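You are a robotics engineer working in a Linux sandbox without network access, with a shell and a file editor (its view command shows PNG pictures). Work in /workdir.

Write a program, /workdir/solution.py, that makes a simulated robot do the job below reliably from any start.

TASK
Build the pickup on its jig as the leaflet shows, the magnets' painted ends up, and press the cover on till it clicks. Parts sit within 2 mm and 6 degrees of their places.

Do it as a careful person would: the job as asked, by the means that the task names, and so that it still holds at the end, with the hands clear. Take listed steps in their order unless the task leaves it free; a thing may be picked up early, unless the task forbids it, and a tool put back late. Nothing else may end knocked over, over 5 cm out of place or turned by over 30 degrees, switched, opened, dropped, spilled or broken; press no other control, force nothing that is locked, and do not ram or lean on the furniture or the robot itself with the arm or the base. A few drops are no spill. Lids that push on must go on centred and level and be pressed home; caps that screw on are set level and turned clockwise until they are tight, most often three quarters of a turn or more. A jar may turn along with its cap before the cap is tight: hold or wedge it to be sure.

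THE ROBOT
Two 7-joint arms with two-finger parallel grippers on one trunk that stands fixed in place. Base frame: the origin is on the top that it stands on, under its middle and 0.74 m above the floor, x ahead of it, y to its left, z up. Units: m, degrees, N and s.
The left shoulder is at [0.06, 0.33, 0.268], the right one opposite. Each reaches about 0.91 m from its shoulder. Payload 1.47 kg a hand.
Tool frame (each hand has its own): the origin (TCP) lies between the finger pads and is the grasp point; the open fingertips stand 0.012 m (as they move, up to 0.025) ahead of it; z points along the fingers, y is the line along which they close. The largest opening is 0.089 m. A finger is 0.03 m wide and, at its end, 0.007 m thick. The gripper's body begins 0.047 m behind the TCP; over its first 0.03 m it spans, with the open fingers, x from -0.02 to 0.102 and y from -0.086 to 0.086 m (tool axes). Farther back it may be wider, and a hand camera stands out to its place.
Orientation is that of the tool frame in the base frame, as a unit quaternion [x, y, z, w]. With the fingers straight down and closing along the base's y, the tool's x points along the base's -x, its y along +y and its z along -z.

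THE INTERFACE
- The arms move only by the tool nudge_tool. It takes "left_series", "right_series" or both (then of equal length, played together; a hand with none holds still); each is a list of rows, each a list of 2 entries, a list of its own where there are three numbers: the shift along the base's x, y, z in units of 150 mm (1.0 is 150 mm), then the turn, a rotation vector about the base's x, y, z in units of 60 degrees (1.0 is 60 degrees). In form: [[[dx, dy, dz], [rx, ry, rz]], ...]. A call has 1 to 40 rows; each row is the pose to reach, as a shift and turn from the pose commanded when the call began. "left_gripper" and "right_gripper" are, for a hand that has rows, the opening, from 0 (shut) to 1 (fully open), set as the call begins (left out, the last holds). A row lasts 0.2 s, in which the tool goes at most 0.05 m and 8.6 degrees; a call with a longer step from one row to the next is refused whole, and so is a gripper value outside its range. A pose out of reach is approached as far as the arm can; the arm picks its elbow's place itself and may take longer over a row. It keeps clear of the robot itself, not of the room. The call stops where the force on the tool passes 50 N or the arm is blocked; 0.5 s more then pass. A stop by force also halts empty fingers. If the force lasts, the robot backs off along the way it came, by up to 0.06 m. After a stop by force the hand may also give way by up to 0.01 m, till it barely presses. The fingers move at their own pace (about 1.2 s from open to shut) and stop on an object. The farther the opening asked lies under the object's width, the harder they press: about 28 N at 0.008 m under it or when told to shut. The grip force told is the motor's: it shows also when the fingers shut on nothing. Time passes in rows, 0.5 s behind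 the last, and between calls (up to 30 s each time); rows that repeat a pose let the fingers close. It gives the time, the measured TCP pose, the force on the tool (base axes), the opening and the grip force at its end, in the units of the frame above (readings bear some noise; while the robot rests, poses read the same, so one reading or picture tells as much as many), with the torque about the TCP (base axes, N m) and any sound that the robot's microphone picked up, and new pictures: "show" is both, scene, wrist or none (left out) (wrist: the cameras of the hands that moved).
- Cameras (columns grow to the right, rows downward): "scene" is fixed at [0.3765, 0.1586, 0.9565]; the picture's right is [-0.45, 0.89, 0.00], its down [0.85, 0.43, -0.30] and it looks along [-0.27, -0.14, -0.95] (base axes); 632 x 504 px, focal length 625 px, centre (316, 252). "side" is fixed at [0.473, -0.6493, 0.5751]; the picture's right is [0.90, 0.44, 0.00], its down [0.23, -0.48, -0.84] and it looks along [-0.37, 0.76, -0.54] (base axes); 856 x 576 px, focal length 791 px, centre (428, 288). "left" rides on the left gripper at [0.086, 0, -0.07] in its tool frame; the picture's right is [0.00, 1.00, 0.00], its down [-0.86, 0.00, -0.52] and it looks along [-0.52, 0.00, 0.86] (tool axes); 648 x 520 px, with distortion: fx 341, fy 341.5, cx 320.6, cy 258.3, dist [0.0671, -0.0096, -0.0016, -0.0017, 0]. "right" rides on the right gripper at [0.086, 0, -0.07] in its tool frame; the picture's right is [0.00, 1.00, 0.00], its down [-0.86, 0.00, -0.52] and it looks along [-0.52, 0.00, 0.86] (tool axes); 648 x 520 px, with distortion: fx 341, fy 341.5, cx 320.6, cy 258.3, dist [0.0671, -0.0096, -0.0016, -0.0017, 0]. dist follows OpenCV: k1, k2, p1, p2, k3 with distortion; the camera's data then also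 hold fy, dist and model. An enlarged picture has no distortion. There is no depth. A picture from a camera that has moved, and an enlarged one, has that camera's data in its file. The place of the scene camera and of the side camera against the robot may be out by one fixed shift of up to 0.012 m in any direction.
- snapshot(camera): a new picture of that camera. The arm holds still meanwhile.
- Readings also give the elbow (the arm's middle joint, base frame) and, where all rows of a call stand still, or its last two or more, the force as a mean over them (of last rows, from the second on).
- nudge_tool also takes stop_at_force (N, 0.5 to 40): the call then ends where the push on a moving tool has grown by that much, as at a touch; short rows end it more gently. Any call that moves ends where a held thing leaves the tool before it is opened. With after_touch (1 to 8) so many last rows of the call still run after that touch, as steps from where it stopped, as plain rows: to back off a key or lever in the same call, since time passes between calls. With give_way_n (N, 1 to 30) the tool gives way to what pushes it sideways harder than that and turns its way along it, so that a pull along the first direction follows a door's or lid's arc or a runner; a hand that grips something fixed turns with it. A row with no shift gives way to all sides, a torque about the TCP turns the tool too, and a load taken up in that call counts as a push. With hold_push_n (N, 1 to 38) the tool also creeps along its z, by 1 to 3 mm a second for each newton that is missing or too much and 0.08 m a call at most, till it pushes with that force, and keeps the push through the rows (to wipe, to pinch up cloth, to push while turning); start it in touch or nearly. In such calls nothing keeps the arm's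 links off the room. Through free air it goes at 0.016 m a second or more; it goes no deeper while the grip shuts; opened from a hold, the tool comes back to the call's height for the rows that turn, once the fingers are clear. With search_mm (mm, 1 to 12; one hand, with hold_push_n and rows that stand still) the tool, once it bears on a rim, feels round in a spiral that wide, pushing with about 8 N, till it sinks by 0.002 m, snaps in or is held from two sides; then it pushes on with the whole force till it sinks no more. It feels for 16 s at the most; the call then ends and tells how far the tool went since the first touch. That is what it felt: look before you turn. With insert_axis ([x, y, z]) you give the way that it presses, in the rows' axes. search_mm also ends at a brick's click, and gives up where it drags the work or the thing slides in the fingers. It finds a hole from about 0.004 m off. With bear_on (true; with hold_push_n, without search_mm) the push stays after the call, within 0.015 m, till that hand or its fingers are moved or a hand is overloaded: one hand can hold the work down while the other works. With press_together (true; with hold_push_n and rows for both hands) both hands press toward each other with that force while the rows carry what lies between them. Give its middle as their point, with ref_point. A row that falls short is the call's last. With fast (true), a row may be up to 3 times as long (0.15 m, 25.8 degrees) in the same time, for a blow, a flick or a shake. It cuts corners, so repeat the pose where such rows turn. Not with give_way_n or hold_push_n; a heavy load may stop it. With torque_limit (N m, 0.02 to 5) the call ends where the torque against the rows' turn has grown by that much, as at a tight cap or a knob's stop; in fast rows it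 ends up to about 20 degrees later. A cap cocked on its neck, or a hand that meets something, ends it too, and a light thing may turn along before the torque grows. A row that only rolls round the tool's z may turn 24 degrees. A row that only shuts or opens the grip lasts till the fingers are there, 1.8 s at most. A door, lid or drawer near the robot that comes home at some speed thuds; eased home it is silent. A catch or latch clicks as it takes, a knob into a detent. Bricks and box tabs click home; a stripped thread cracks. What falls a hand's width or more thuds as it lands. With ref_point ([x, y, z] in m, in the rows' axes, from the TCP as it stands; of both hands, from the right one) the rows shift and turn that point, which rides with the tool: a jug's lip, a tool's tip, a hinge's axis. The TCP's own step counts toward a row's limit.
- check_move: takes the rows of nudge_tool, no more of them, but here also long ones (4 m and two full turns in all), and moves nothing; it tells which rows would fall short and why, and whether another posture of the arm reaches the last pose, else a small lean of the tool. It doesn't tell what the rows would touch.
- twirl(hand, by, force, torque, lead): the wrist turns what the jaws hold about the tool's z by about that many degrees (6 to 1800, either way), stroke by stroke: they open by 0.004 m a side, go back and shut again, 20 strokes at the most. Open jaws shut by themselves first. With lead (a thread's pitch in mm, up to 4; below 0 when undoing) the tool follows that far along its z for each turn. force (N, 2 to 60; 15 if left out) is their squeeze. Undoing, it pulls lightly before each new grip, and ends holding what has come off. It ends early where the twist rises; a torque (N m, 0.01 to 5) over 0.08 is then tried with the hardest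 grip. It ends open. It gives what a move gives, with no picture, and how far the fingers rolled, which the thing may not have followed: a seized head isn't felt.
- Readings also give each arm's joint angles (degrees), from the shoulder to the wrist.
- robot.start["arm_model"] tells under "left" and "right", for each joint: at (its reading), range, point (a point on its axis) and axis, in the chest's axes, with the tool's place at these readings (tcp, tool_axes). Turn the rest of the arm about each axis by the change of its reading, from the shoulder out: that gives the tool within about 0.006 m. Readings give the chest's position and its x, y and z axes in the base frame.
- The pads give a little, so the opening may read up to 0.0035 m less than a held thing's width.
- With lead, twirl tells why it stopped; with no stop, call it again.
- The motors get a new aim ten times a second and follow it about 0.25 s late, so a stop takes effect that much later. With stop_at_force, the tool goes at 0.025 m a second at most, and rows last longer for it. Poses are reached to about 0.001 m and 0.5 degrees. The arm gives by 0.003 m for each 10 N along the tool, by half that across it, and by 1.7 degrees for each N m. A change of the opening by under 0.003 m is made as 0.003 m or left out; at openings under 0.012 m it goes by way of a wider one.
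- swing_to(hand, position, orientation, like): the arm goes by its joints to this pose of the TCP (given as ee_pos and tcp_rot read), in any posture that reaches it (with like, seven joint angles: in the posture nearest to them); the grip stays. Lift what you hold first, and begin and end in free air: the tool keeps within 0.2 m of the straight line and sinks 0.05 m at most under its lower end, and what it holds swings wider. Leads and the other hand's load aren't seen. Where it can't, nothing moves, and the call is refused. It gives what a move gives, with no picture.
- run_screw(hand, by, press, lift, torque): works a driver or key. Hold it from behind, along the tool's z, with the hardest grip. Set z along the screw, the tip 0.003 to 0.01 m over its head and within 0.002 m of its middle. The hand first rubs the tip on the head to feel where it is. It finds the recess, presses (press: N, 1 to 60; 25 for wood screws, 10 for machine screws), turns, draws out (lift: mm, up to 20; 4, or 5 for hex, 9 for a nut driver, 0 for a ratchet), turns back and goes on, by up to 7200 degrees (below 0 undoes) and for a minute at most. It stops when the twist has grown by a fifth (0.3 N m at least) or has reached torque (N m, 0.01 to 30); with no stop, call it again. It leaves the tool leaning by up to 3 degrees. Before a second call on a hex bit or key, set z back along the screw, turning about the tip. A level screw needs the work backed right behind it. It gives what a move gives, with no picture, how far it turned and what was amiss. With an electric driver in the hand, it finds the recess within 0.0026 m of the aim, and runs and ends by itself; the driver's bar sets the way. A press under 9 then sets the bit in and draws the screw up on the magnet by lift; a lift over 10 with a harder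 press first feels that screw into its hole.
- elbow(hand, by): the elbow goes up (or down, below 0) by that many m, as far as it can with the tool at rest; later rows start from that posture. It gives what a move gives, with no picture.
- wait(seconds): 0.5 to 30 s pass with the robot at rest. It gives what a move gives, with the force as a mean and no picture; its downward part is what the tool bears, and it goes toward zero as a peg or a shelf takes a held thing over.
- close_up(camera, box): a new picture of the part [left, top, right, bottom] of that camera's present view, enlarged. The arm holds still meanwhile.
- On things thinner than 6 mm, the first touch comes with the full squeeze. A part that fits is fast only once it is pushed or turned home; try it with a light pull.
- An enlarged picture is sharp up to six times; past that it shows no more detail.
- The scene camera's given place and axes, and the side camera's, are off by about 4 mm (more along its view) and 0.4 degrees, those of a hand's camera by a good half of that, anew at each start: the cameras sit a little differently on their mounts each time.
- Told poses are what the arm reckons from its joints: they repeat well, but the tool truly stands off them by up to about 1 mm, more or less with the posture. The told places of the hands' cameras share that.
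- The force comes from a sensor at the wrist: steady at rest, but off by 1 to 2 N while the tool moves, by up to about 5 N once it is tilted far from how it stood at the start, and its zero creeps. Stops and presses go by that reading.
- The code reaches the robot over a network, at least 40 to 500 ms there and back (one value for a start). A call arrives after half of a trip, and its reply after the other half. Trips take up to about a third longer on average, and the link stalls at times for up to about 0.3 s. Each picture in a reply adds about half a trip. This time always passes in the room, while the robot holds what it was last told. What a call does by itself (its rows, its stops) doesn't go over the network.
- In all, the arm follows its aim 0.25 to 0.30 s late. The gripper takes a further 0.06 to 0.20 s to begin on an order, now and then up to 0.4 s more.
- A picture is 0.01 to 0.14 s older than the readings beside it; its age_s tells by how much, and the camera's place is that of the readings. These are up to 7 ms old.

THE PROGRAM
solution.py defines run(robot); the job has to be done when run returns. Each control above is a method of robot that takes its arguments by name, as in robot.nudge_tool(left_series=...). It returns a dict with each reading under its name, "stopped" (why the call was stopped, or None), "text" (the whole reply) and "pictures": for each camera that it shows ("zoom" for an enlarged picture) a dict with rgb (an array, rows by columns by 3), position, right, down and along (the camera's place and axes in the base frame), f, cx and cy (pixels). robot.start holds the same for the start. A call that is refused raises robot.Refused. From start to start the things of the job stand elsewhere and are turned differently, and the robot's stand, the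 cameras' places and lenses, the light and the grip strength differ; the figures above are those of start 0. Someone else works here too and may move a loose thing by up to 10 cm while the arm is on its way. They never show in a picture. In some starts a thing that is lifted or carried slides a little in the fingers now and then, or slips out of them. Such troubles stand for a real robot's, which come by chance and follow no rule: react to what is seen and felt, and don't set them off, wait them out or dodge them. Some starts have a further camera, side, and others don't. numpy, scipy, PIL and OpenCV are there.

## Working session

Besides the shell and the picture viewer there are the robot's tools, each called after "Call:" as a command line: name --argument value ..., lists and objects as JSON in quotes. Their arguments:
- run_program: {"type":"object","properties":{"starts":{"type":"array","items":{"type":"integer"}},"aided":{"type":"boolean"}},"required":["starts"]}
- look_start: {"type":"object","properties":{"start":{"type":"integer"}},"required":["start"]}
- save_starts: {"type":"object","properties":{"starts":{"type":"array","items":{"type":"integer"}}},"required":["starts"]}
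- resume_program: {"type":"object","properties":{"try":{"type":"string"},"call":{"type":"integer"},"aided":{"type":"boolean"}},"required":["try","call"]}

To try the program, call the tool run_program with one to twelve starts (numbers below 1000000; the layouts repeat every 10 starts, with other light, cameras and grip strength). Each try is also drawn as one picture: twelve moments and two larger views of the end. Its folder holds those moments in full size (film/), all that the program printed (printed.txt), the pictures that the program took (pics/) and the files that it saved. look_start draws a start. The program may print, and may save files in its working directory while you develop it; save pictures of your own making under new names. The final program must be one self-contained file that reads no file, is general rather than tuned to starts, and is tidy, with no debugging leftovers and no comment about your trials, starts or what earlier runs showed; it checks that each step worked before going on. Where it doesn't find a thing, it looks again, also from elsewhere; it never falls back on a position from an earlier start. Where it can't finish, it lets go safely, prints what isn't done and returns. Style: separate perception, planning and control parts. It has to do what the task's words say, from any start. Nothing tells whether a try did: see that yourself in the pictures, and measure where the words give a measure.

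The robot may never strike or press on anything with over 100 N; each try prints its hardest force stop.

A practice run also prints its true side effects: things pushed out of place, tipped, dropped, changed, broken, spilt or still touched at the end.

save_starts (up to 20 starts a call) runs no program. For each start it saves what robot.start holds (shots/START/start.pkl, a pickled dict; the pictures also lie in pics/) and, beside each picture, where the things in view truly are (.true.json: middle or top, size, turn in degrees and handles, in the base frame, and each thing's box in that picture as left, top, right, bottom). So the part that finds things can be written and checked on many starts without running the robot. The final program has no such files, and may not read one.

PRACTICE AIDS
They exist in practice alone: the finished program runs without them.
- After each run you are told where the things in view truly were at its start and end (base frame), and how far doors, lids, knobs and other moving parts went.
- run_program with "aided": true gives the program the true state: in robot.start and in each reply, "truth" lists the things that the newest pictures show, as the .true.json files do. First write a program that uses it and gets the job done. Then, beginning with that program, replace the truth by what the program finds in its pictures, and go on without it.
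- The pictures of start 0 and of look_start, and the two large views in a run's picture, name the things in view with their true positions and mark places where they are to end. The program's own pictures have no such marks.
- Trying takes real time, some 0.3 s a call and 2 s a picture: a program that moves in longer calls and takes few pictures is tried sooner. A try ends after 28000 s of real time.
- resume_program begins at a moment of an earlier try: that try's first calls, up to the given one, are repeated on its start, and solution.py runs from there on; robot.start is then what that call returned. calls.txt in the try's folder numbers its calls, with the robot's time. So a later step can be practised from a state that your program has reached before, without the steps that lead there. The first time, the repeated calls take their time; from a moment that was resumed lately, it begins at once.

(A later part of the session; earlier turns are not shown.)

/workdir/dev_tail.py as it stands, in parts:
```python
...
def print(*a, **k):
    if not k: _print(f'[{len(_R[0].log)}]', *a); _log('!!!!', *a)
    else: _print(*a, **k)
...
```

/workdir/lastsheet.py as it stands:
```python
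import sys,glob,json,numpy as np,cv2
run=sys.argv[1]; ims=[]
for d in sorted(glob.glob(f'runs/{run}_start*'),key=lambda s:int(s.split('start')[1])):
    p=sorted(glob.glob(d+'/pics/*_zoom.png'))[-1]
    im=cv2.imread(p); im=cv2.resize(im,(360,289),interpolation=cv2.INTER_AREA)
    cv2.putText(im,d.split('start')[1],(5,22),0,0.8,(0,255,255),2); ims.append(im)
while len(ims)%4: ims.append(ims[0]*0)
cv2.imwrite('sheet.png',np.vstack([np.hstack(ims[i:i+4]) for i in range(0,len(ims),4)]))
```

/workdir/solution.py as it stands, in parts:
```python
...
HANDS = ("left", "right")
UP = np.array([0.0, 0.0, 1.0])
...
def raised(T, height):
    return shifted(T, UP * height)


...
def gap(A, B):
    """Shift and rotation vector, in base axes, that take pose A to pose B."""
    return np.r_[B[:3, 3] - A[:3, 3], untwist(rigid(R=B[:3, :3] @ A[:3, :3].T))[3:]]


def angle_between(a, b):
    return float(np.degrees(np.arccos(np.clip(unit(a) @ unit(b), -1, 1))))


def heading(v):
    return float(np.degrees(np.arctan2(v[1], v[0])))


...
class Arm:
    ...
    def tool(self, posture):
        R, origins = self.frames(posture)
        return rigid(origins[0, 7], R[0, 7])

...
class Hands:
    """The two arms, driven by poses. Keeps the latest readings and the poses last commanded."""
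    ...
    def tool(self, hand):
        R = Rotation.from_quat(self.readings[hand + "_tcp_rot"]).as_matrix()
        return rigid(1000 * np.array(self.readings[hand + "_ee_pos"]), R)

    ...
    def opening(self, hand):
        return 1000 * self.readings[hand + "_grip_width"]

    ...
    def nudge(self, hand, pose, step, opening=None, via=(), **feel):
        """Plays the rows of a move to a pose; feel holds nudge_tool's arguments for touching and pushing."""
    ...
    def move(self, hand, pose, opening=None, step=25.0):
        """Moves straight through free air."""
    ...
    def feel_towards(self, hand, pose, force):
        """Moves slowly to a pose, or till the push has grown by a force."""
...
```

View /workdir/sheet.png

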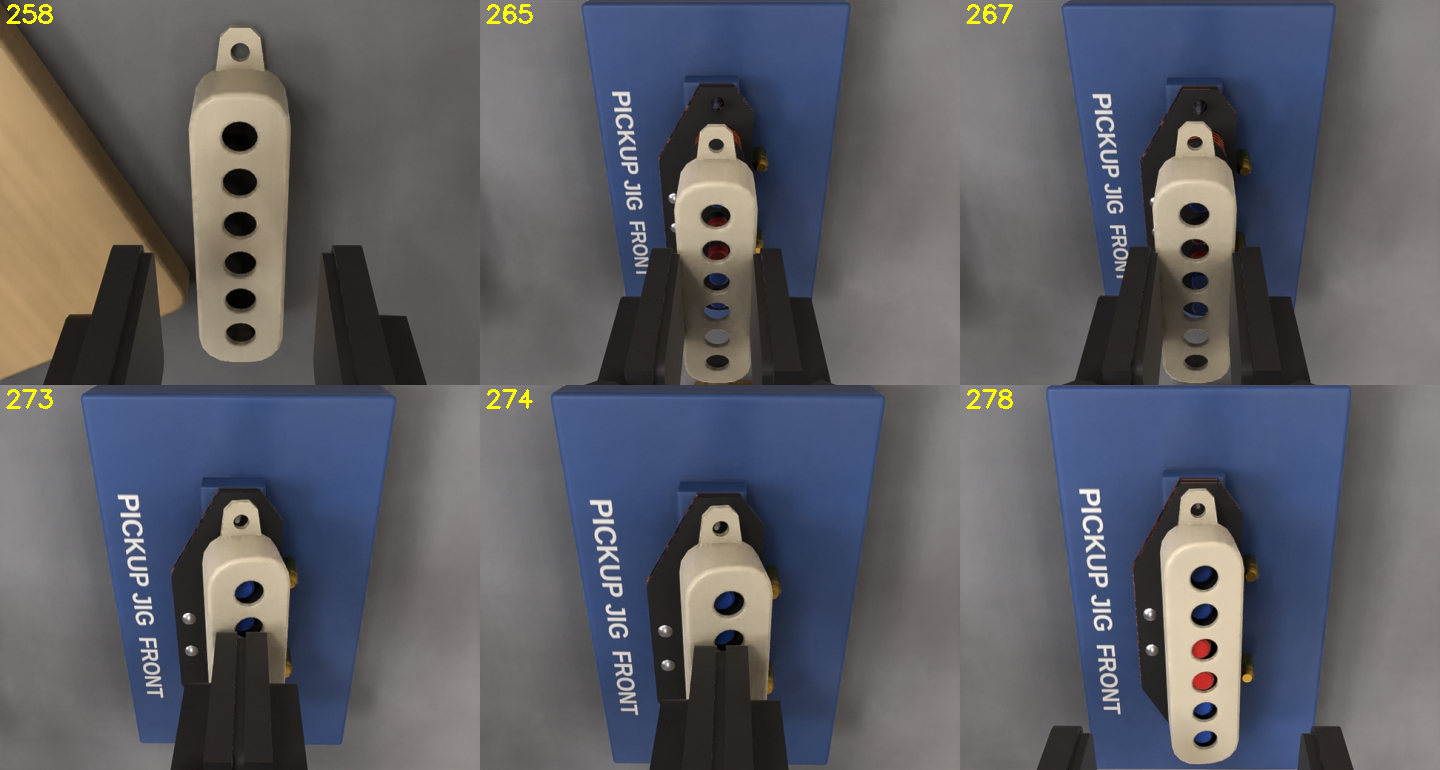

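```bash
cd /workdir && sed -n 80,200p dev_tail.py
```

```text
            if name == 'nudge_tool' and h in _due and s.t + 0.2 * len(kw[h + '_series']) + 0.5 > _due[h] and len(kw) == 1:
                rows = np.array(kw[h + '_series']); k = int(np.clip((_due[h] - s.t) / 0.2, 0, len(rows) - 1))
                if k: s.r.nudge_tool(**{h + '_series': rows[:k].tolist()})
                return s.drop(h, (rows[k:k + 3] - rows[k - 1] * (k > 0)).tolist() if k < 8 else (rows[k:k + 3] - rows[k - 1]).reshape(-1, 2, 3).__mul__([[1], [0]]).tolist())
            r = getattr(s.r, name)(**kw); s.t = r.get('t', s.t)
            if g == 0 and 0.004 < r[h + '_grip_width'] and abs(r[h + '_grip_width'] - 0.05) > 0.003 and _rng.random() < _DROP * (0.5 if abs(r[h + '_grip_width'] - 0.03) < 0.002 else 1):
                _due[h], s.w[h] = s.t + _rng.uniform(1.5, 9), r[h + '_grip_width']
            return r
        return f
_print = print
def print(*a, **k):
    if not k: _print(f'[{len(_R[0].log)}]', *a); _log('!!!!', *a)
    else: _print(*a, **k)
_MODEL = {'left': {'point': [[0.06, 0.33, 0.0], [0.06, 0.33, 0.0], [-0.018, 0.3919, 0.2756], [0.028, 0.3735, 0.2928], [0.349, 0.2316, 0.2816], [0.349, 0.2316, 0.2816], [0.4178, 0.1994, 0.1846]], 'axis': [[0.0, 0.0, -1.0], [0.6217, 0.7832, 0.0], [0.2663, -0.2114, -0.9404], [0.4, 0.9119, -0.0917], [-0.877, 0.4099, 0.2507], [0.4233, 0.906, -0.0003], [0.0004, 0.0001, 1.0]], 'range': [[-175.0, 175.0], [-116.0, 118.0], [-175.0, 175.0], [-3.0, 181.0], [-175.0, 175.0], [-95.0, 178.0], [-175.0, 175.0]]}, 'right': {'point': [[0.06, -0.33, 0.0], [0.06, -0.33, 0.0], [0.0486, -0.4284, 0.2758], [0.0936, -0.4035, 0.2865], [0.3762, -0.2043, 0.2256], [0.3762, -0.2043, 0.2256], [0.4352, -0.1568, 0.1284]], 'axis': [[0.0, 0.0, 1.0], [-0.9934, 0.115, 0.0], [-0.0389, -0.3358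, 0.9411], [-0.5153, 0.8137, 0.269], [0.7203, 0.5813, -0.3784], [-0.6284, 0.7779, -0.0011], [-0.0013, -0.0025, -1.0]], 'range': [[-175.0, 175.0], [-116.0, 118.0], [-175.0, 175.0], [-3.0, 181.0], [-175.0, 175.0], [-95.0, 178.0], [-175.0, 175.0]]}}
def _resume(robot):
    st = dict(robot.start); pics = {}; st.update(robot.r.wait(seconds=0.5))
    for h in HANDS: r = robot.r.snapshot(camera=h); pics.update(r['pictures'])
    st.update(pictures=pics, arm_model=_MODEL); robot.start = st
    n = int(_MODE.split('built')[1]); build = Job.build
    def b(self, step):
        if not self.bench.things:
            self.survey(JIG); self.bench.things = self.bench.all(*FIXTURES, LEAFLET); self.astray = True; self.bench.built = STEPS[:n]
        if STEPS.index(step) == n: build(self, step)
    Job.build = b
if 'topple' in _MODE:
    _b, _rest = Job.build, restings
    def _tb2(self, step):
        global restings
        if step.shape is not PLATE:
            sh = step.shape; keep = sh.grasps; sh.grasps = [g for g in keep if g.width > 60]
            roll = -70 if sh is COVER else _rng.choice([-80, 90])
            def r(thing):
                level = flat(*thing.middle[:2], 0, heading(thing.pose[:3, 0])); out = []
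                for turn in range(0, 360, 45):
                    p = level @ flat(0, 0, 0, turn) @ rigid(R=spin('x', roll)); out.append((raised(p, 4 + 9 * (sh is BOBBIN) - Thing(sh, p).corners[:, 2].min()), level, 0))
                return out
            try:
                t = self.bench.one(sh); restings = r
                o = next(o for o in itertools.islice(self.takings(t), 120) if (x := next(self.ranked(list(self.planner.resting_places(o, o.grip, self.room(t)))[1:60], t), None)) and x.cost < 300)
                o = self.close_in(o); self.seize(o); self.hands.move(o.hand, o.close, step=8.0)
                restings = r; self.set_aside(); print('TOPPLED', sh.name, roll)
            except Exception as e: print('topple failed', repr(e)); restings = _rest; self.set_aside()
            restings, sh.grasps, self.astray = _rest, keep, True
        _b(self, step)
    Job.build = _tb2
_call = Hands.call
def _capped(self, control, **k):
    if len(_R[0].log) == _CAP and not _SNAP[-1][1] == 'cap': _SNAP.append((0, 'cap', np.eye(4), [])); raise Impasse('dev cap')
    return _call(self, control, **k)
Hands.call = _capped; _CAP = 260 if 'built' in _MODE else 750
_run = run
def run(robot):
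    rec = _R[0] = _Rec(_Dropper(robot) if _DROP else robot)
    if 'built' in _MODE: _resume(rec)
    try: _run(rec)
    except Exception: print(_tb.format_exc())
    print('real', round(_time.time() - rec.t0), 'cpu', round(_time.process_time()), 'sim', rec.t)
    _pickle.dump((robot.start, rec.log), open('rec.pkl', 'wb')); _pickle.dump(_SNAP, open('snap.pkl', 'wb'))
```

```bash
cd /workdir && cat src/*.py > solution.py && cat >> solution.py <<'EOF'


def run(robot):
    st = dict(robot.start); st.update(robot.wait(seconds=0.5))
    class R:
        start, Refused = st, robot.Refused
        def __getattr__(s, n): return getattr(robot, n)
    hands = Hands(R())
    hand = min(HANDS, key=lambda h: hands.tool(h)[2, 3])
    aim = raised(hands.tool(hand), -18)
    print(hand, hands.tool(hand)[:3, 3], hands.opening(hand), angle_between(hands.tool(hand)[:3, 2], -UP))
    for force in (26, 32, 38):
        r = hands.feel_towards(hand, raised(aim, -8 - force / 2), force)
        lift = gap(aim, hands.tool(hand))[2] + 1
        print(force, round(lift, 1), r[hand + "_force"], [l for l in r["text"].splitlines() if not l.startswith(("left", "right", "chest", "t:"))])
        r = hands.nudge(hand, raised(aim, lift + 4), 10.0)
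        print('   up', [l for l in r["text"].splitlines() if not l.startswith(("left", "right", "chest", "t:"))])
    hands.move(hand, raised(aim, 24), step=10.0)
EOF
```

```text
(no output)
```

Call:
resume_program --try "056_start74" --call 250 --aided true

```text
start 74: the program ran to its end; ended at 432 s after 8 calls; force stops 0; side effects: none; picture: runs/057_start74/film.png
truly, at the start (base frame, m): copper base plate middle [0.108, 0.179, 0.018], turned -92.0 degrees; wound bobbin middle [0.172, 0.177, 0.017], turned -92.0 degrees; blue-tipped pole magnet middle [0.082, 0.063, 0.01], turned 96.0 degrees; blue-tipped pole magnet middle [0.177, -0.192, 0.02], turned 90.0 degrees; red-tipped pole magnet middle [0.223, -0.13, 0.011], turned 86.0 degrees; red-tipped pole magnet middle [0.142, -0.16, 0.011], turned -116.0 degrees; blue-tipped pole magnet middle [0.212, -0.185, 0.01], turned 80.0 degrees; blue-tipped pole magnet middle [0.22, -0.225, 0.01], turned -120.0 degrees; pickup cover middle [0.284, 0.126, 0.007], turned -119.0 degrees; pickup leaflet middle [0.483, 0.055, 0.133], turned -94.0 degrees; magnet rack middle [0.177, -0.18, 0.009], turned -90.0 degrees; pickup parts board middle [0.171, 0.177, 0.009], turned -92.0 degrees; pickup jig middle [0.167, 0.03, 0.019], turned -90.0 degrees
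truly, at the end (base frame, m): copper base plate middle [0.163, 0.03, 0.028], turned -90.0 degrees; wound bobbin middle [0.163, 0.03, 0.037], turned -90.0 degrees; blue-tipped pole magnet middle [0.167, 0.004, 0.039], turned 105.0 degrees; red-tipped pole magnet middle [0.167, 0.035, 0.04], turned 73.0 degrees; red-tipped pole magnet middle [0.167, 0.025, 0.04], turned -132.0 degrees; blue-tipped pole magnet middle [0.167, 0.056, 0.039], turned 49.0 degrees; blue-tipped pole magnet middle [0.167, 0.014, 0.039], turned -165.0 degrees; pickup cover middle [0.167, 0.03, 0.04], turned -90.0 degrees; pickup jig middle [0.167, 0.03, 0.019], turned -90.0 degrees; pickup parts board middle [0.171, 0.177, 0.009], turned -92.0 degrees; magnet rack middle [0.177, -0.18, 0.009], turned -90.0 degrees; pickup leaflet middle [0.483, 0.055, 0.133], turned -94.0 degrees
left [166.5  30.1  89.4] 10.0 0.16208114283104846
26 5.6 [-0.4, 0.4, 3.0] ["stopped in row 14 (left hand): the force on the tool changed by as much as was asked; the commanded pose now lies on the row's line, as far along as the tool got"]
   up []
32 5.6 [-0.7, 0.3, 3.9] ["stopped in row 10 (left hand): the force on the tool changed by as much as was asked; the commanded pose now lies on the row's line, as far along as the tool got"]
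   up []
38 6.1 [-0.3, 2.9, 8.1] ["stopped in row 12 (left hand): the force on the tool changed by as much as was asked; the commanded pose now lies on the row's line, as far along as the tool got"]
   up []
```

```bash
cd /workdir && cat src/*.py > solution.py && cat >> solution.py <<'EOF'


def run(robot):
    st = dict(robot.start)
    class R:
        start, Refused = st, robot.Refused
        def __getattr__(s, n): return getattr(robot, n)
    hands = Hands(R())
    hand = min(HANDS, key=lambda h: hands.tool(h)[2, 3])
    aim = raised(hands.tool(hand), -18)
    def look():
        r = robot.close_up(camera=hand, box=[220, 180, 420, 340])
        print('     ', [(t['name'][:9], np.round(1000 * np.array(t['centre']), 1).tolist(), t.get('tilt')) for t in r['truth'] if 'centre' in t and ('cover' in t['name'] or 'red-t' in t['name'] or 'bobb' in t['name'])])
    print(hand, hands.tool(hand)[:3, 3], hands.opening(hand), heading(hands.tool(hand)[:3, 0]))
    look()
    for force in (26, 32, 38):
        r = hands.feel_towards(hand, raised(aim, -8 - force / 2), force)
        lift = gap(aim, hands.tool(hand))[2] + 1
        print(force, round(lift, 1), hands.tool(hand)[:3, 3].round(1), r[hand + "_force"], [l[:40] for l in r["text"].splitlines() if l.startswith("heard")])
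        look()
        r = hands.nudge(hand, raised(aim, lift + 4), 10.0)
    hands.move(hand, raised(aim, 24), step=10.0)
    look()
EOF
```

```text
(no output)
```

Call:
resume_program --try "056_start74" --call 250 --aided true

```text
start 74: the program ran to its end; ended at 432 s after 12 calls; force stops 0; side effects: none; picture: runs/058_start74/film.png
truly, at the start (base frame, m): copper base plate middle [0.108, 0.179, 0.018], turned -92.0 degrees; wound bobbin middle [0.172, 0.177, 0.017], turned -92.0 degrees; blue-tipped pole magnet middle [0.082, 0.063, 0.01], turned 96.0 degrees; blue-tipped pole magnet middle [0.177, -0.192, 0.02], turned 90.0 degrees; red-tipped pole magnet middle [0.223, -0.13, 0.011], turned 86.0 degrees; red-tipped pole magnet middle [0.142, -0.16, 0.011], turned -116.0 degrees; blue-tipped pole magnet middle [0.212, -0.185, 0.01], turned 80.0 degrees; blue-tipped pole magnet middle [0.22, -0.225, 0.01], turned -120.0 degrees; pickup cover middle [0.284, 0.126, 0.007], turned -119.0 degrees; pickup leaflet middle [0.483, 0.055, 0.133], turned -94.0 degrees; magnet rack middle [0.177, -0.18, 0.009], turned -90.0 degrees; pickup parts board middle [0.171, 0.177, 0.009], turned -92.0 degrees; pickup jig middle [0.167, 0.03, 0.019], turned -90.0 degrees
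truly, at the end (base frame, m): copper base plate middle [0.163, 0.03, 0.028], turned -90.0 degrees; wound bobbin middle [0.163, 0.029, 0.037], turned -90.0 degrees; blue-tipped pole magnet middle [0.167, 0.003, 0.039], turned 105.0 degrees; blue-tipped pole magnet middle [0.166, 0.045, 0.039], turned 88.0 degrees; red-tipped pole magnet middle [0.167, 0.035, 0.04], turned 75.0 degrees; red-tipped pole magnet middle [0.167, 0.024, 0.04], turned -141.0 degrees; blue-tipped pole magnet middle [0.166, 0.055, 0.039], turned 45.0 degrees; blue-tipped pole magnet middle [0.167, 0.014, 0.039], turned -165.0 degrees; pickup cover middle [0.167, 0.029, 0.039], turned -90.0 degrees; pickup jig middle [0.167, 0.03, 0.019], turned -90.0 degrees; pickup parts board middle [0.171, 0.177, 0.009], turned -92.0 degrees; magnet rack middle [0.177, -0.18, 0.009], turned -90.0 degrees; pickup leaflet middle [0.483, 0.055, 0.133], turned -94.0 degrees
left [166.4  30.1  89.2] 10.0 -89.83786138229313
      [('wound bob', [163.0, 30.0, 37.0], 0), ('red-tippe', [167.0, 35.0, 40.0], 2), ('red-tippe', [168.0, 25.0, 40.0], 0), ('pickup co', [168.0, 30.0, 44.0], 8)]
26 5.8 [167.2  29.   76. ] [-0.3, 0.0, 3.0] []
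      [('wound bob', [164.0, 30.0, 36.0], 0), ('red-tippe', [167.0, 35.0, 40.0], 2), ('red-tippe', [168.0, 25.0, 40.0], 1), ('pickup co', [168.0, 29.0, 44.0], 5)]
32 4.7 [167.3  29.7  74.9] [0.5, -0.4, -0.6] []
      [('wound bob', [163.0, 30.0, 37.0], 0), ('red-tippe', [167.0, 35.0, 40.0], 0), ('red-tippe', [167.0, 24.0, 40.0], 0), ('pickup co', [167.0, 30.0, 40.0], 0)]
38 0.6 [167.5  29.2  70.8] [-0.1, 1.3, 3.8] ['heard: snap']
      [('wound bob', [163.0, 29.0, 37.0], 0), ('red-tippe', [167.0, 35.0, 40.0], 0), ('red-tippe', [167.0, 24.0, 40.0], 0), ('pickup co', [167.0, 29.0, 39.0], 0)]
      [('wound bob', [163.0, 29.0, 37.0], 0), ('red-tippe', [167.0, 35.0, 40.0], 0), ('red-tippe', [167.0, 24.0, 40.0], 0), ('pickup co', [167.0, 29.0, 39.0], 0)]
```

```bash
cd /workdir && cp final_056.py solution.py && md5sum solution.py
```

```text
cafd863208c7d682c103526247a6cf75  solution.py
```

Call:
run_program --starts '[1076,2077,3078,4079,5080,6081,7082,8083,9084,10085,11086,12087]' --aided false

```text
start 1076: the program ran to its end; ended at 391 s after 248 calls; force stops 0; side effects: none; picture: runs/059_start1076/film.png
truly, at the start (base frame, m): copper base plate middle [0.115, 0.2, 0.018], turned -100.0 degrees; wound bobbin middle [0.178, 0.189, 0.017], turned -100.0 degrees; blue-tipped pole magnet middle [0.236, -0.279, 0.01], turned -100.0 degrees; blue-tipped pole magnet middle [0.136, -0.214, 0.01], turned 140.0 degrees; red-tipped pole magnet middle [0.227, -0.163, 0.011], turned 157.0 degrees; red-tipped pole magnet middle [0.141, -0.169, 0.003], turned -90.0 degrees; blue-tipped pole magnet middle [0.219, -0.194, 0.01], turned 11.0 degrees; blue-tipped pole magnet middle [0.177, -0.216, 0.02], turned 90.0 degrees; pickup cover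 middle [0.28, 0.139, 0.014], turned 164.0 degrees; pickup leaflet middle [0.504, 0.052, 0.133], turned -77.0 degrees; yellow patch lead middle [0.403, -0.516, 0.003]; blue patch lead middle [0.321, -0.516, 0.003]; red patch lead middle [0.239, -0.517, 0.003]; yellow plug middle [0.423, -0.6, 0.006], turned 65.0 degrees; yellow plug middle [0.383, -0.6, 0.006], turned 96.0 degrees; blue plug middle [0.341, -0.6, 0.006], turned 87.0 degrees
truly, at the end (base frame, m): copper base plate middle [0.163, 0.03, 0.028], turned -90.0 degrees; wound bobbin middle [0.163, 0.03, 0.037], turned -90.0 degrees; blue-tipped pole magnet middle [0.166, 0.045, 0.039], turned -74.0 degrees; blue-tipped pole magnet middle [0.166, 0.003, 0.039], turned 149.0 degrees; red-tipped pole magnet middle [0.167, 0.035, 0.04], turned 163.0 degrees; red-tipped pole magnet middle [0.167, 0.024, 0.04], turned -114.0 degrees; blue-tipped pole magnet middle [0.167, 0.055, 0.039], turned 9.0 degrees; blue-tipped pole magnet middle [0.167, 0.014, 0.039], turned -150.0 degrees; pickup cover middle [0.167, 0.03, 0.039], turned 90.0 degrees

start 2077: the program ran to its end; ended at 447 s after 271 calls; force stops 0; side effects: none; picture: runs/059_start2077/film.png
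truly, at the start (base frame, m): copper base plate middle [0.107, 0.146, 0.018], turned -79.0 degrees; wound bobbin middle [0.172, 0.192, 0.017], turned 72.0 degrees; blue-tipped pole magnet middle [0.288, -0.131, 0.01], turned 28.0 degrees; blue-tipped pole magnet middle [0.218, -0.263, 0.003], turned -175.0 degrees; red-tipped pole magnet middle [0.199, -0.218, 0.021], turned 69.0 degrees; red-tipped pole magnet middle [0.207, -0.194, 0.021], turned 82.0 degrees; blue-tipped pole magnet middle [0.205, -0.286, 0.01], turned -102.0 degrees; blue-tipped pole magnet middle [0.173, -0.285, 0.02], turned 69.0 degrees; pickup cover middle [0.282, 0.179, 0.013], turned -120.0 degrees; pickup leaflet middle [0.499, -0.031, 0.133], turned -76.0 degrees; magnet rack middle [0.186, -0.252, 0.009], turned -111.0 degrees; pickup jig middle [0.167, -0.02, 0.019], turned -90.0 degrees; pickup parts board middle [0.169, 0.158, 0.009], turned -79.0 degrees; yellow patch lead middle [0.403, -0.566, 0.003]; blue patch lead middle [0.321, -0.566, 0.003]; red patch lead middle [0.239, -0.567, 0.003]
truly, at the end (base frame, m): copper base plate middle [0.163, -0.019, 0.028], turned -91.0 degrees; wound bobbin middle [0.163, -0.019, 0.037], turned -91.0 degrees; blue-tipped pole magnet middle [0.167, -0.004, 0.039], turned 48.0 degrees; blue-tipped pole magnet middle [0.167, -0.046, 0.039], turned -103.0 degrees; red-tipped pole magnet middle [0.167, -0.015, 0.04], turned 72.0 degrees; red-tipped pole magnet middle [0.167, -0.025, 0.04], turned 43.0 degrees; blue-tipped pole magnet middle [0.167, -0.035, 0.039], turned -140.0 degrees; blue-tipped pole magnet middle [0.168, 0.006, 0.039], turned 75.0 degrees; pickup cover middle [0.167, -0.019, 0.039], turned -90.0 degrees
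blue magnet in hole 6: the fingers closed to 6.4 mm

start 3078: the program ran to its end; ended at 814 s after 433 calls; force stops 0; side effects: none; picture: runs/059_start3078/film.png
truly, at the start (base frame, m): copper base plate middle [0.106, 0.025, 0.018], turned -94.0 degrees; wound bobbin middle [0.17, 0.021, 0.017], turned -94.0 degrees; blue-tipped pole magnet middle [0.25, -0.333, 0.01], turned -125.0 degrees; blue-tipped pole magnet middle [0.177, -0.344, 0.02], turned -145.0 degrees; red-tipped pole magnet middle [0.209, -0.412, 0.011], turned 27.0 degrees; red-tipped pole magnet middle [0.222, -0.379, 0.011], turned 29.0 degrees; blue-tipped pole magnet middle [0.225, -0.327, 0.01], turned -35.0 degrees; blue-tipped pole magnet middle [0.137, -0.409, 0.01], turned -15.0 degrees; pickup cover middle [0.303, -0.074, 0.007], turned -62.0 degrees; pickup leaflet middle [0.496, -0.121, 0.133], turned -79.0 degrees; red plug middle [0.219, -0.8, 0.006], turned 90.0 degrees; red patch lead middle [0.239, -0.717, 0.003]; red plug middle [0.259, -0.8, 0.006], turned 86.0 degrees; blue plug middle [0.301, -0.8, 0.006], turned 125.0 degrees; blue patch lead middle [0.321, -0.716, 0.003]; pickup jig middle [0.167, -0.17, 0.019], turned -90.0 degrees
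truly, at the end (base frame, m): copper base plate middle [0.163, -0.17, 0.028], turned -90.0 degrees; wound bobbin middle [0.163, -0.17, 0.037], turned -90.0 degrees; blue-tipped pole magnet middle [0.167, -0.155, 0.039], turned -135.0 degrees; blue-tipped pole magnet middle [0.167, -0.144, 0.039], turned -136.0 degrees; red-tipped pole magnet middle [0.167, -0.175, 0.04], turned 48.0 degrees; red-tipped pole magnet middle [0.167, -0.165, 0.04], turned 20.0 degrees; blue-tipped pole magnet middle [0.167, -0.186, 0.039], turned -76.0 degrees; blue-tipped pole magnet middle [0.167, -0.196, 0.039], turned 56.0 degrees; pickup cover middle [0.167, -0.17, 0.039], turned -90.0 degrees
base plate: stopped in row 6 (right hand): the held thing left the tool; the commanded pose is now the measured one
base plate: the fingers closed to 13.6 mm
base plate: the fingers met something on their way down
base plate: the fingers met something on their way down

start 4079: the program ran to its end; ended at 414 s after 240 calls; force stops 0; side effects: none; picture: runs/059_start4079/film.png
truly, at the start (base frame, m): copper base plate middle [0.117, 0.088, 0.018], turned -88.0 degrees; wound bobbin middle [0.181, 0.09, 0.017], turned -88.0 degrees; blue-tipped pole magnet middle [0.099, -0.22, 0.01], turned 129.0 degrees; blue-tipped pole magnet middle [0.208, -0.333, 0.01], turned -140.0 degrees; red-tipped pole magnet middle [0.135, -0.225, 0.011], turned 116.0 degrees; red-tipped pole magnet middle [0.225, -0.312, 0.011], turned -142.0 degrees; blue-tipped pole magnet middle [0.145, -0.268, 0.01], turned 119.0 degrees; blue-tipped pole magnet middle [0.141, -0.247, 0.01], turned 18.0 degrees; pickup cover middle [0.31, 0.057, 0.012], turned 31.0 degrees; pickup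 leaflet middle [0.505, -0.114, 0.133], turned -80.0 degrees; yellow patch lead middle [0.403, -0.616, 0.003]; blue patch lead middle [0.321, -0.616, 0.003]; yellow plug middle [0.423, -0.7, 0.006], turned 65.0 degrees; yellow plug middle [0.383, -0.7, 0.006], turned 96.0 degrees; red patch lead middle [0.239, -0.617, 0.003]; blue plug middle [0.341, -0.7, 0.006], turned 87.0 degrees
truly, at the end (base frame, m): copper base plate middle [0.163, -0.07, 0.028], turned -90.0 degrees; wound bobbin middle [0.163, -0.071, 0.037], turned -90.0 degrees; blue-tipped pole magnet middle [0.167, -0.055, 0.039], turned -168.0 degrees; blue-tipped pole magnet middle [0.168, -0.086, 0.039], turned 139.0 degrees; red-tipped pole magnet middle [0.167, -0.076, 0.04], turned 119.0 degrees; red-tipped pole magnet middle [0.167, -0.065, 0.04], turned -142.0 degrees; blue-tipped pole magnet middle [0.167, -0.096, 0.039], turned 74.0 degrees; blue-tipped pole magnet middle [0.167, -0.044, 0.039], turned 56.0 degrees; pickup cover middle [0.167, -0.07, 0.039], turned -90.0 degrees

start 5080: the program ran to its end; ended at 509 s after 283 calls; force stops 0; side effects: none; picture: runs/059_start5080/film.png
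truly, at the start (base frame, m): copper base plate middle [0.188, -0.175, 0.018], turned 92.0 degrees; wound bobbin middle [0.113, -0.235, 0.017], turned 162.0 degrees; blue-tipped pole magnet middle [0.219, -0.036, 0.01], turned 3.0 degrees; blue-tipped pole magnet middle [0.093, 0.198, 0.01], turned -110.0 degrees; red-tipped pole magnet middle [0.166, 0.228, 0.011], turned -4.0 degrees; red-tipped pole magnet middle [0.165, 0.171, 0.011], turned 44.0 degrees; blue-tipped pole magnet middle [0.075, 0.136, 0.01], turned -132.0 degrees; blue-tipped pole magnet middle [0.123, 0.216, 0.02], turned -90.0 degrees; pickup cover middle [0.023, -0.14, 0.013], turned -77.0 degrees; pickup parts board middle [0.125, -0.178, 0.009], turned 92.0 degrees; magnet rack middle [0.123, 0.18, 0.009], turned 90.0 degrees; pickup jig middle [0.133, -0.03, 0.019], turned 90.0 degrees
truly, at the end (base frame, m): copper base plate middle [0.137, -0.03, 0.028], turned 90.0 degrees; wound bobbin middle [0.137, -0.03, 0.037], turned 90.0 degrees; blue-tipped pole magnet middle [0.133, -0.046, 0.039], turned 75.0 degrees; blue-tipped pole magnet middle [0.133, -0.004, 0.039], turned 116.0 degrees; red-tipped pole magnet middle [0.133, -0.025, 0.04], turned 75.0 degrees; red-tipped pole magnet middle [0.133, -0.036, 0.04], turned -32.0 degrees; blue-tipped pole magnet middle [0.133, -0.015, 0.039], turned -15.0 degrees; blue-tipped pole magnet middle [0.133, -0.056, 0.039], turned -75.0 degrees; pickup cover middle [0.133, -0.03, 0.039], turned -90.0 degrees

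start 6081: the program ran to its end; ended at 579 s after 281 calls; force stops 0; side effects: none; picture: runs/059_start6081/film.png
truly, at the start (base frame, m): copper base plate middle [0.116, 0.02, 0.018], turned -88.0 degrees; wound bobbin middle [0.18, 0.022, 0.017], turned -88.0 degrees; blue-tipped pole magnet middle [0.103, -0.237, 0.01], turned -164.0 degrees; blue-tipped pole magnet middle [0.208, -0.401, 0.01], turned 106.0 degrees; red-tipped pole magnet middle [0.177, -0.344, 0.021], turned 90.0 degrees; red-tipped pole magnet middle [0.144, -0.406, 0.011], turned 37.0 degrees; blue-tipped pole magnet middle [0.215, -0.369, 0.01], turned -91.0 degrees; blue-tipped pole magnet middle [0.134, -0.431, 0.01], turned -4.0 degrees; pickup cover middle [0.24, 0.025, 0.016], turned -88.0 degrees; pickup leaflet middle [0.477, -0.176, 0.133], turned -76.0 degrees; red plug middle [0.219, -0.8, 0.006], turned 90.0 degrees; red patch lead middle [0.24, -0.717, 0.003]; red plug middle [0.259, -0.8, 0.006], turned 86.0 degrees; blue plug middle [0.301, -0.8, 0.006], turned 125.0 degrees; pickup parts board middle [0.179, 0.022, 0.009], turned -88.0 degrees; blue patch lead middle [0.321, -0.716, 0.003]
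truly, at the end (base frame, m): copper base plate middle [0.163, -0.17, 0.028], turned -90.0 degrees; wound bobbin middle [0.163, -0.17, 0.037], turned -90.0 degrees; blue-tipped pole magnet middle [0.167, -0.186, 0.039], turned -144.0 degrees; blue-tipped pole magnet middle [0.167, -0.144, 0.039], turned 122.0 degrees; red-tipped pole magnet middle [0.167, -0.165, 0.04], turned 90.0 degrees; red-tipped pole magnet middle [0.167, -0.175, 0.04], turned 137.0 degrees; blue-tipped pole magnet middle [0.167, -0.155, 0.039], turned -5.0 degrees; blue-tipped pole magnet middle [0.167, -0.196, 0.039], turned 74.0 degrees; pickup cover middle [0.167, -0.17, 0.039], turned -90.0 degrees

start 7082: the program ran to its end; ended at 519 s after 286 calls; force stops 0; side effects: none; picture: runs/059_start7082/film.png
truly, at the start (base frame, m): copper base plate middle [0.124, 0.197, 0.018], turned -90.0 degrees; wound bobbin middle [0.213, 0.226, 0.017], turned 74.0 degrees; blue-tipped pole magnet middle [0.109, -0.151, 0.01], turned 13.0 degrees; blue-tipped pole magnet middle [0.212, -0.156, 0.01], turned -39.0 degrees; red-tipped pole magnet middle [0.136, -0.121, 0.011], turned -144.0 degrees; red-tipped pole magnet middle [0.206, -0.209, 0.011], turned -61.0 degrees; blue-tipped pole magnet middle [0.177, -0.168, 0.02], turned 90.0 degrees; blue-tipped pole magnet middle [0.14, -0.169, 0.01], turned 1.0 degrees; pickup cover middle [0.299, 0.155, 0.013], turned -163.0 degrees; pickup leaflet middle [0.501, -0.013, 0.133], turned -95.0 degrees; pickup parts board middle [0.187, 0.197, 0.009], turned -90.0 degrees; magnet rack middle [0.177, -0.18, 0.009], turned -90.0 degrees; pickup jig middle [0.167, 0.03, 0.019], turned -90.0 degrees
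truly, at the end (base frame, m): copper base plate middle [0.163, 0.03, 0.028], turned -90.0 degrees; wound bobbin middle [0.163, 0.031, 0.037], turned -90.0 degrees; blue-tipped pole magnet middle [0.167, 0.005, 0.039], turned -149.0 degrees; blue-tipped pole magnet middle [0.167, 0.056, 0.039], turned -44.0 degrees; red-tipped pole magnet middle [0.167, 0.036, 0.04], turned -134.0 degrees; red-tipped pole magnet middle [0.167, 0.025, 0.04], turned -129.0 degrees; blue-tipped pole magnet middle [0.167, 0.046, 0.039], turned 90.0 degrees; blue-tipped pole magnet middle [0.168, 0.015, 0.039], turned 97.0 degrees; pickup cover middle [0.167, 0.031, 0.039], turned -90.0 degrees
blue magnet in hole 2: stopped in row 7 (left hand): the held thing left the tool; the commanded pose is now the measured one

start 8083: the program ran to its end; ended at 449 s after 270 calls; force stops 0; side effects: none; picture: runs/059_start8083/film.png
truly, at the start (base frame, m): copper base plate middle [0.114, 0.12, 0.018], turned -90.0 degrees; wound bobbin middle [0.171, 0.171, 0.017], turned 96.0 degrees; red-tipped pole magnet middle [0.209, -0.232, 0.011], turned -22.0 degrees; pickup cover middle [0.286, 0.097, 0.011], turned 84.0 degrees; pickup leaflet middle [0.502, -0.035, 0.133], turned -84.0 degrees; yellow patch lead middle [0.403, -0.616, 0.003]; blue patch lead middle [0.321, -0.616, 0.003]; yellow plug middle [0.383, -0.7, 0.006], turned 96.0 degrees; red patch lead middle [0.24, -0.617, 0.003]; yellow plug middle [0.423, -0.7, 0.006], turned 65.0 degrees; blue plug middle [0.341, -0.7, 0.006], turned 87.0 degrees; blue plug middle [0.301, -0.7, 0.006], turned 125.0 degrees; red plug middle [0.259, -0.7, 0.006], turned 86.0 degrees; pickup jig middle [0.167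, -0.07, 0.019], turned -90.0 degrees; pickup parts board middle [0.177, 0.12, 0.009], turned -90.0 degrees; magnet rack middle [0.177, -0.28, 0.009], turned -90.0 degrees
truly, at the end (base frame, m): copper base plate middle [0.163, -0.07, 0.028], turned -90.0 degrees; wound bobbin middle [0.163, -0.07, 0.037], turned -90.0 degrees; blue-tipped pole magnet middle [0.167, -0.054, 0.039], turned 165.0 degrees; blue-tipped pole magnet middle [0.167, -0.086, 0.039], turned 166.0 degrees; red-tipped pole magnet middle [0.167, -0.065, 0.04], turned -15.0 degrees; red-tipped pole magnet middle [0.167, -0.075, 0.04], turned 45.0 degrees; blue-tipped pole magnet middle [0.167, -0.044, 0.039], turned 90.0 degrees; blue-tipped pole magnet middle [0.166, -0.096, 0.039], turned 47.0 degrees; pickup cover middle [0.167, -0.07, 0.039], turned -90.0 degrees

start 9084: the program ran to its end; ended at 456 s after 274 calls; force stops 0; side effects: none; picture: runs/059_start9084/film.png
truly, at the start (base frame, m): copper base plate middle [0.108, 0.179, 0.018], turned -92.0 degrees; wound bobbin middle [0.172, 0.177, 0.017], turned -92.0 degrees; blue-tipped pole magnet middle [0.082, 0.063, 0.01], turned 96.0 degrees; blue-tipped pole magnet middle [0.177, -0.192, 0.02], turned 90.0 degrees; red-tipped pole magnet middle [0.223, -0.13, 0.011], turned 86.0 degrees; red-tipped pole magnet middle [0.142, -0.16, 0.011], turned -116.0 degrees; blue-tipped pole magnet middle [0.212, -0.185, 0.01], turned 80.0 degrees; blue-tipped pole magnet middle [0.22, -0.225, 0.01], turned -120.0 degrees; pickup cover middle [0.284, 0.126, 0.007], turned -119.0 degrees; pickup leaflet middle [0.483, 0.055, 0.133], turned -94.0 degrees; pickup parts board middle [0.171, 0.177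, 0.009], turned -92.0 degrees; magnet rack middle [0.177, -0.18, 0.009], turned -90.0 degrees; pickup jig middle [0.167, 0.03, 0.019], turned -90.0 degrees; yellow patch lead middle [0.403, -0.516, 0.003]; blue patch lead middle [0.321, -0.516, 0.003]
truly, at the end (base frame, m): copper base plate middle [0.163, 0.03, 0.028], turned -90.0 degrees; wound bobbin middle [0.163, 0.03, 0.037], turned -90.0 degrees; blue-tipped pole magnet middle [0.167, 0.004, 0.039], turned 98.0 degrees; blue-tipped pole magnet middle [0.167, 0.015, 0.039], turned -30.0 degrees; red-tipped pole magnet middle [0.167, 0.036, 0.04], turned 76.0 degrees; red-tipped pole magnet middle [0.167, 0.025, 0.04], turned -130.0 degrees; blue-tipped pole magnet middle [0.168, 0.056, 0.039], turned 77.0 degrees; blue-tipped pole magnet middle [0.167, 0.046, 0.039], turned -32.0 degrees; pickup cover middle [0.167, 0.03, 0.039], turned -90.0 degrees

start 10085: the program ran to its end; ended at 527 s after 311 calls; force stops 0; side effects: none; picture: runs/059_start10085/film.png
truly, at the start (base frame, m): copper base plate middle [0.116, 0.054, 0.018], turned -93.0 degrees; wound bobbin middle [0.18, 0.05, 0.017], turned -93.0 degrees; blue-tipped pole magnet middle [0.28, -0.29, 0.01], turned -118.0 degrees; blue-tipped pole magnet middle [0.153, -0.347, 0.01], turned 29.0 degrees; red-tipped pole magnet middle [0.214, -0.308, 0.011], turned 69.0 degrees; red-tipped pole magnet middle [0.216, -0.366, 0.011], turned -122.0 degrees; blue-tipped pole magnet middle [0.185, -0.318, 0.02], turned 89.0 degrees; blue-tipped pole magnet middle [0.139, -0.381, 0.01], turned 173.0 degrees; pickup cover middle [0.241, 0.047, 0.016], turned -93.0 degrees; pickup leaflet middle [0.462, -0.065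, 0.133], turned -83.0 degrees; red plug middle [0.219, -0.75, 0.006], turned 90.0 degrees; red plug middle [0.259, -0.75, 0.006], turned 86.0 degrees; red patch lead middle [0.24, -0.667, 0.003]; blue plug middle [0.301, -0.75, 0.006], turned 125.0 degrees; blue patch lead middle [0.321, -0.666, 0.003]; pickup jig middle [0.167, -0.12, 0.019], turned -90.0 degrees
truly, at the end (base frame, m): copper base plate middle [0.163, -0.12, 0.028], turned -90.0 degrees; wound bobbin middle [0.163, -0.12, 0.037], turned -90.0 degrees; blue-tipped pole magnet middle [0.167, -0.105, 0.039], turned -74.0 degrees; blue-tipped pole magnet middle [0.167, -0.147, 0.039], turned 34.0 degrees; red-tipped pole magnet middle [0.167, -0.125, 0.04], turned 77.0 degrees; red-tipped pole magnet middle [0.167, -0.115, 0.04], turned -94.0 degrees; blue-tipped pole magnet middle [0.167, -0.136, 0.039], turned 137.0 degrees; blue-tipped pole magnet middle [0.167, -0.095, 0.039], turned -74.0 degrees; pickup cover middle [0.167, -0.12, 0.039], turned -90.0 degrees

start 11086: the program ran to its end; ended at 392 s after 258 calls; force stops 0; side effects: none; picture: runs/059_start11086/film.png
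truly, at the start (base frame, m): copper base plate middle [0.115, 0.2, 0.018], turned -100.0 degrees; wound bobbin middle [0.178, 0.189, 0.017], turned -100.0 degrees; blue-tipped pole magnet middle [0.236, -0.279, 0.01], turned -100.0 degrees; blue-tipped pole magnet middle [0.136, -0.214, 0.01], turned 140.0 degrees; red-tipped pole magnet middle [0.227, -0.163, 0.011], turned 157.0 degrees; red-tipped pole magnet middle [0.141, -0.169, 0.003], turned -90.0 degrees; blue-tipped pole magnet middle [0.219, -0.194, 0.01], turned 11.0 degrees; blue-tipped pole magnet middle [0.177, -0.216, 0.02], turned 90.0 degrees; pickup cover middle [0.28, 0.139, 0.014], turned 164.0 degrees; pickup leaflet middle [0.504, 0.052, 0.133], turned -77.0 degrees; yellow patch lead middle [0.403, -0.516, 0.003]; yellow plug middle [0.423, -0.6, 0.006], turned 65.0 degrees; pickup jig middle [0.167, 0.03, 0.019], turned -90.0 degrees; yellow plug middle [0.383, -0.6, 0.006], turned 96.0 degrees; pickup parts board middle [0.177, 0.189, 0.009], turned -100.0 degrees; magnet rack middle [0.177, -0.18, 0.009], turned -90.0 degrees
truly, at the end (base frame, m): copper base plate middle [0.163, 0.03, 0.028], turned -90.0 degrees; wound bobbin middle [0.163, 0.03, 0.037], turned -90.0 degrees; blue-tipped pole magnet middle [0.166, 0.045, 0.039], turned -76.0 degrees; blue-tipped pole magnet middle [0.167, 0.004, 0.039], turned 109.0 degrees; red-tipped pole magnet middle [0.167, 0.035, 0.04], turned 168.0 degrees; red-tipped pole magnet middle [0.167, 0.025, 0.04], turned -122.0 degrees; blue-tipped pole magnet middle [0.167, 0.056, 0.039], turned 3.0 degrees; blue-tipped pole magnet middle [0.167, 0.014, 0.039], turned 98.0 degrees; pickup cover middle [0.167, 0.03, 0.039], turned 90.0 degrees

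start 12087: the program ran to its end; ended at 509 s after 268 calls; force stops 0; side effects: none; picture: runs/059_start12087/film.png
truly, at the start (base frame, m): copper base plate middle [0.107, 0.146, 0.018], turned -79.0 degrees; wound bobbin middle [0.172, 0.192, 0.017], turned 72.0 degrees; blue-tipped pole magnet middle [0.288, -0.131, 0.01], turned 28.0 degrees; blue-tipped pole magnet middle [0.218, -0.263, 0.003], turned -175.0 degrees; red-tipped pole magnet middle [0.199, -0.218, 0.021], turned 69.0 degrees; red-tipped pole magnet middle [0.207, -0.194, 0.021], turned 82.0 degrees; blue-tipped pole magnet middle [0.205, -0.286, 0.01], turned -102.0 degrees; blue-tipped pole magnet middle [0.173, -0.285, 0.02], turned 69.0 degrees; pickup cover middle [0.282, 0.179, 0.013], turned -120.0 degrees; pickup leaflet middle [0.499, -0.031, 0.133], turned -76.0 degrees; yellow patch lead middle [0.403, -0.566, 0.003]; blue patch lead middle [0.321, -0.566, 0.003]; magnet rack middle [0.186, -0.252, 0.009], turned -111.0 degrees; red patch lead middle [0.239, -0.567, 0.003]; yellow plug middle [0.423, -0.65, 0.006], turned 65.0 degrees; pickup jig middle [0.167, -0.02, 0.019], turned -90.0 degrees
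truly, at the end (base frame, m): copper base plate middle [0.163, -0.02, 0.028], turned -90.0 degrees; wound bobbin middle [0.163, -0.02, 0.037], turned -90.0 degrees; blue-tipped pole magnet middle [0.167, -0.004, 0.039], turned 45.0 degrees; blue-tipped pole magnet middle [0.167, -0.046, 0.039], turned -1.0 degrees; red-tipped pole magnet middle [0.167, -0.015, 0.04], turned 75.0 degrees; red-tipped pole magnet middle [0.167, -0.025, 0.04], turned 62.0 degrees; blue-tipped pole magnet middle [0.167, -0.035, 0.039], turned -162.0 degrees; blue-tipped pole magnet middle [0.167, 0.006, 0.039], turned 75.0 degrees; pickup cover middle [0.167, -0.02, 0.039], turned -90.0 degrees
blue magnet in hole 6: the fingers closed to 6.5 mm
```

```bash
cd /workdir && python3 lastsheet.py 059; for d in $(ls -d runs/059_start* | sort -t t -k3 -n); do echo "$d: $(tail -n 22 $d/calls.txt | awk '{printf "%s", substr($4,1,1)}')"; done; md5sum solution.py
```

```text
runs/059_start1076: nncncncnnnnncnnnnnnnss
runs/059_start2077: nncncncnnnnncnnnnnnnss
runs/059_start3078: cncnnnnncnsnnnnnnnssss
runs/059_start4079: ncncncnnnnncnnnnnnnsss
runs/059_start5080: ncncnnnnncnnnnnnnsssss
runs/059_start6081: ncncncnnnnncnnnnnnnsss
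runs/059_start7082: ncncnnnnncnsnnnnnnnsss
runs/059_start8083: cnncncnnnnncnnnnnnnsss
runs/059_start9084: ncncnnnnncnsnnnnnnnsss
runs/059_start10085: cncncnnnnncnnnnnnnssss
runs/059_start11086: ncncncnnnnncnnnnnnnsss
runs/059_start12087: nncncncnnnnncnnnnnnnss
cafd863208c7d682c103526247a6cf75  solution.py
```

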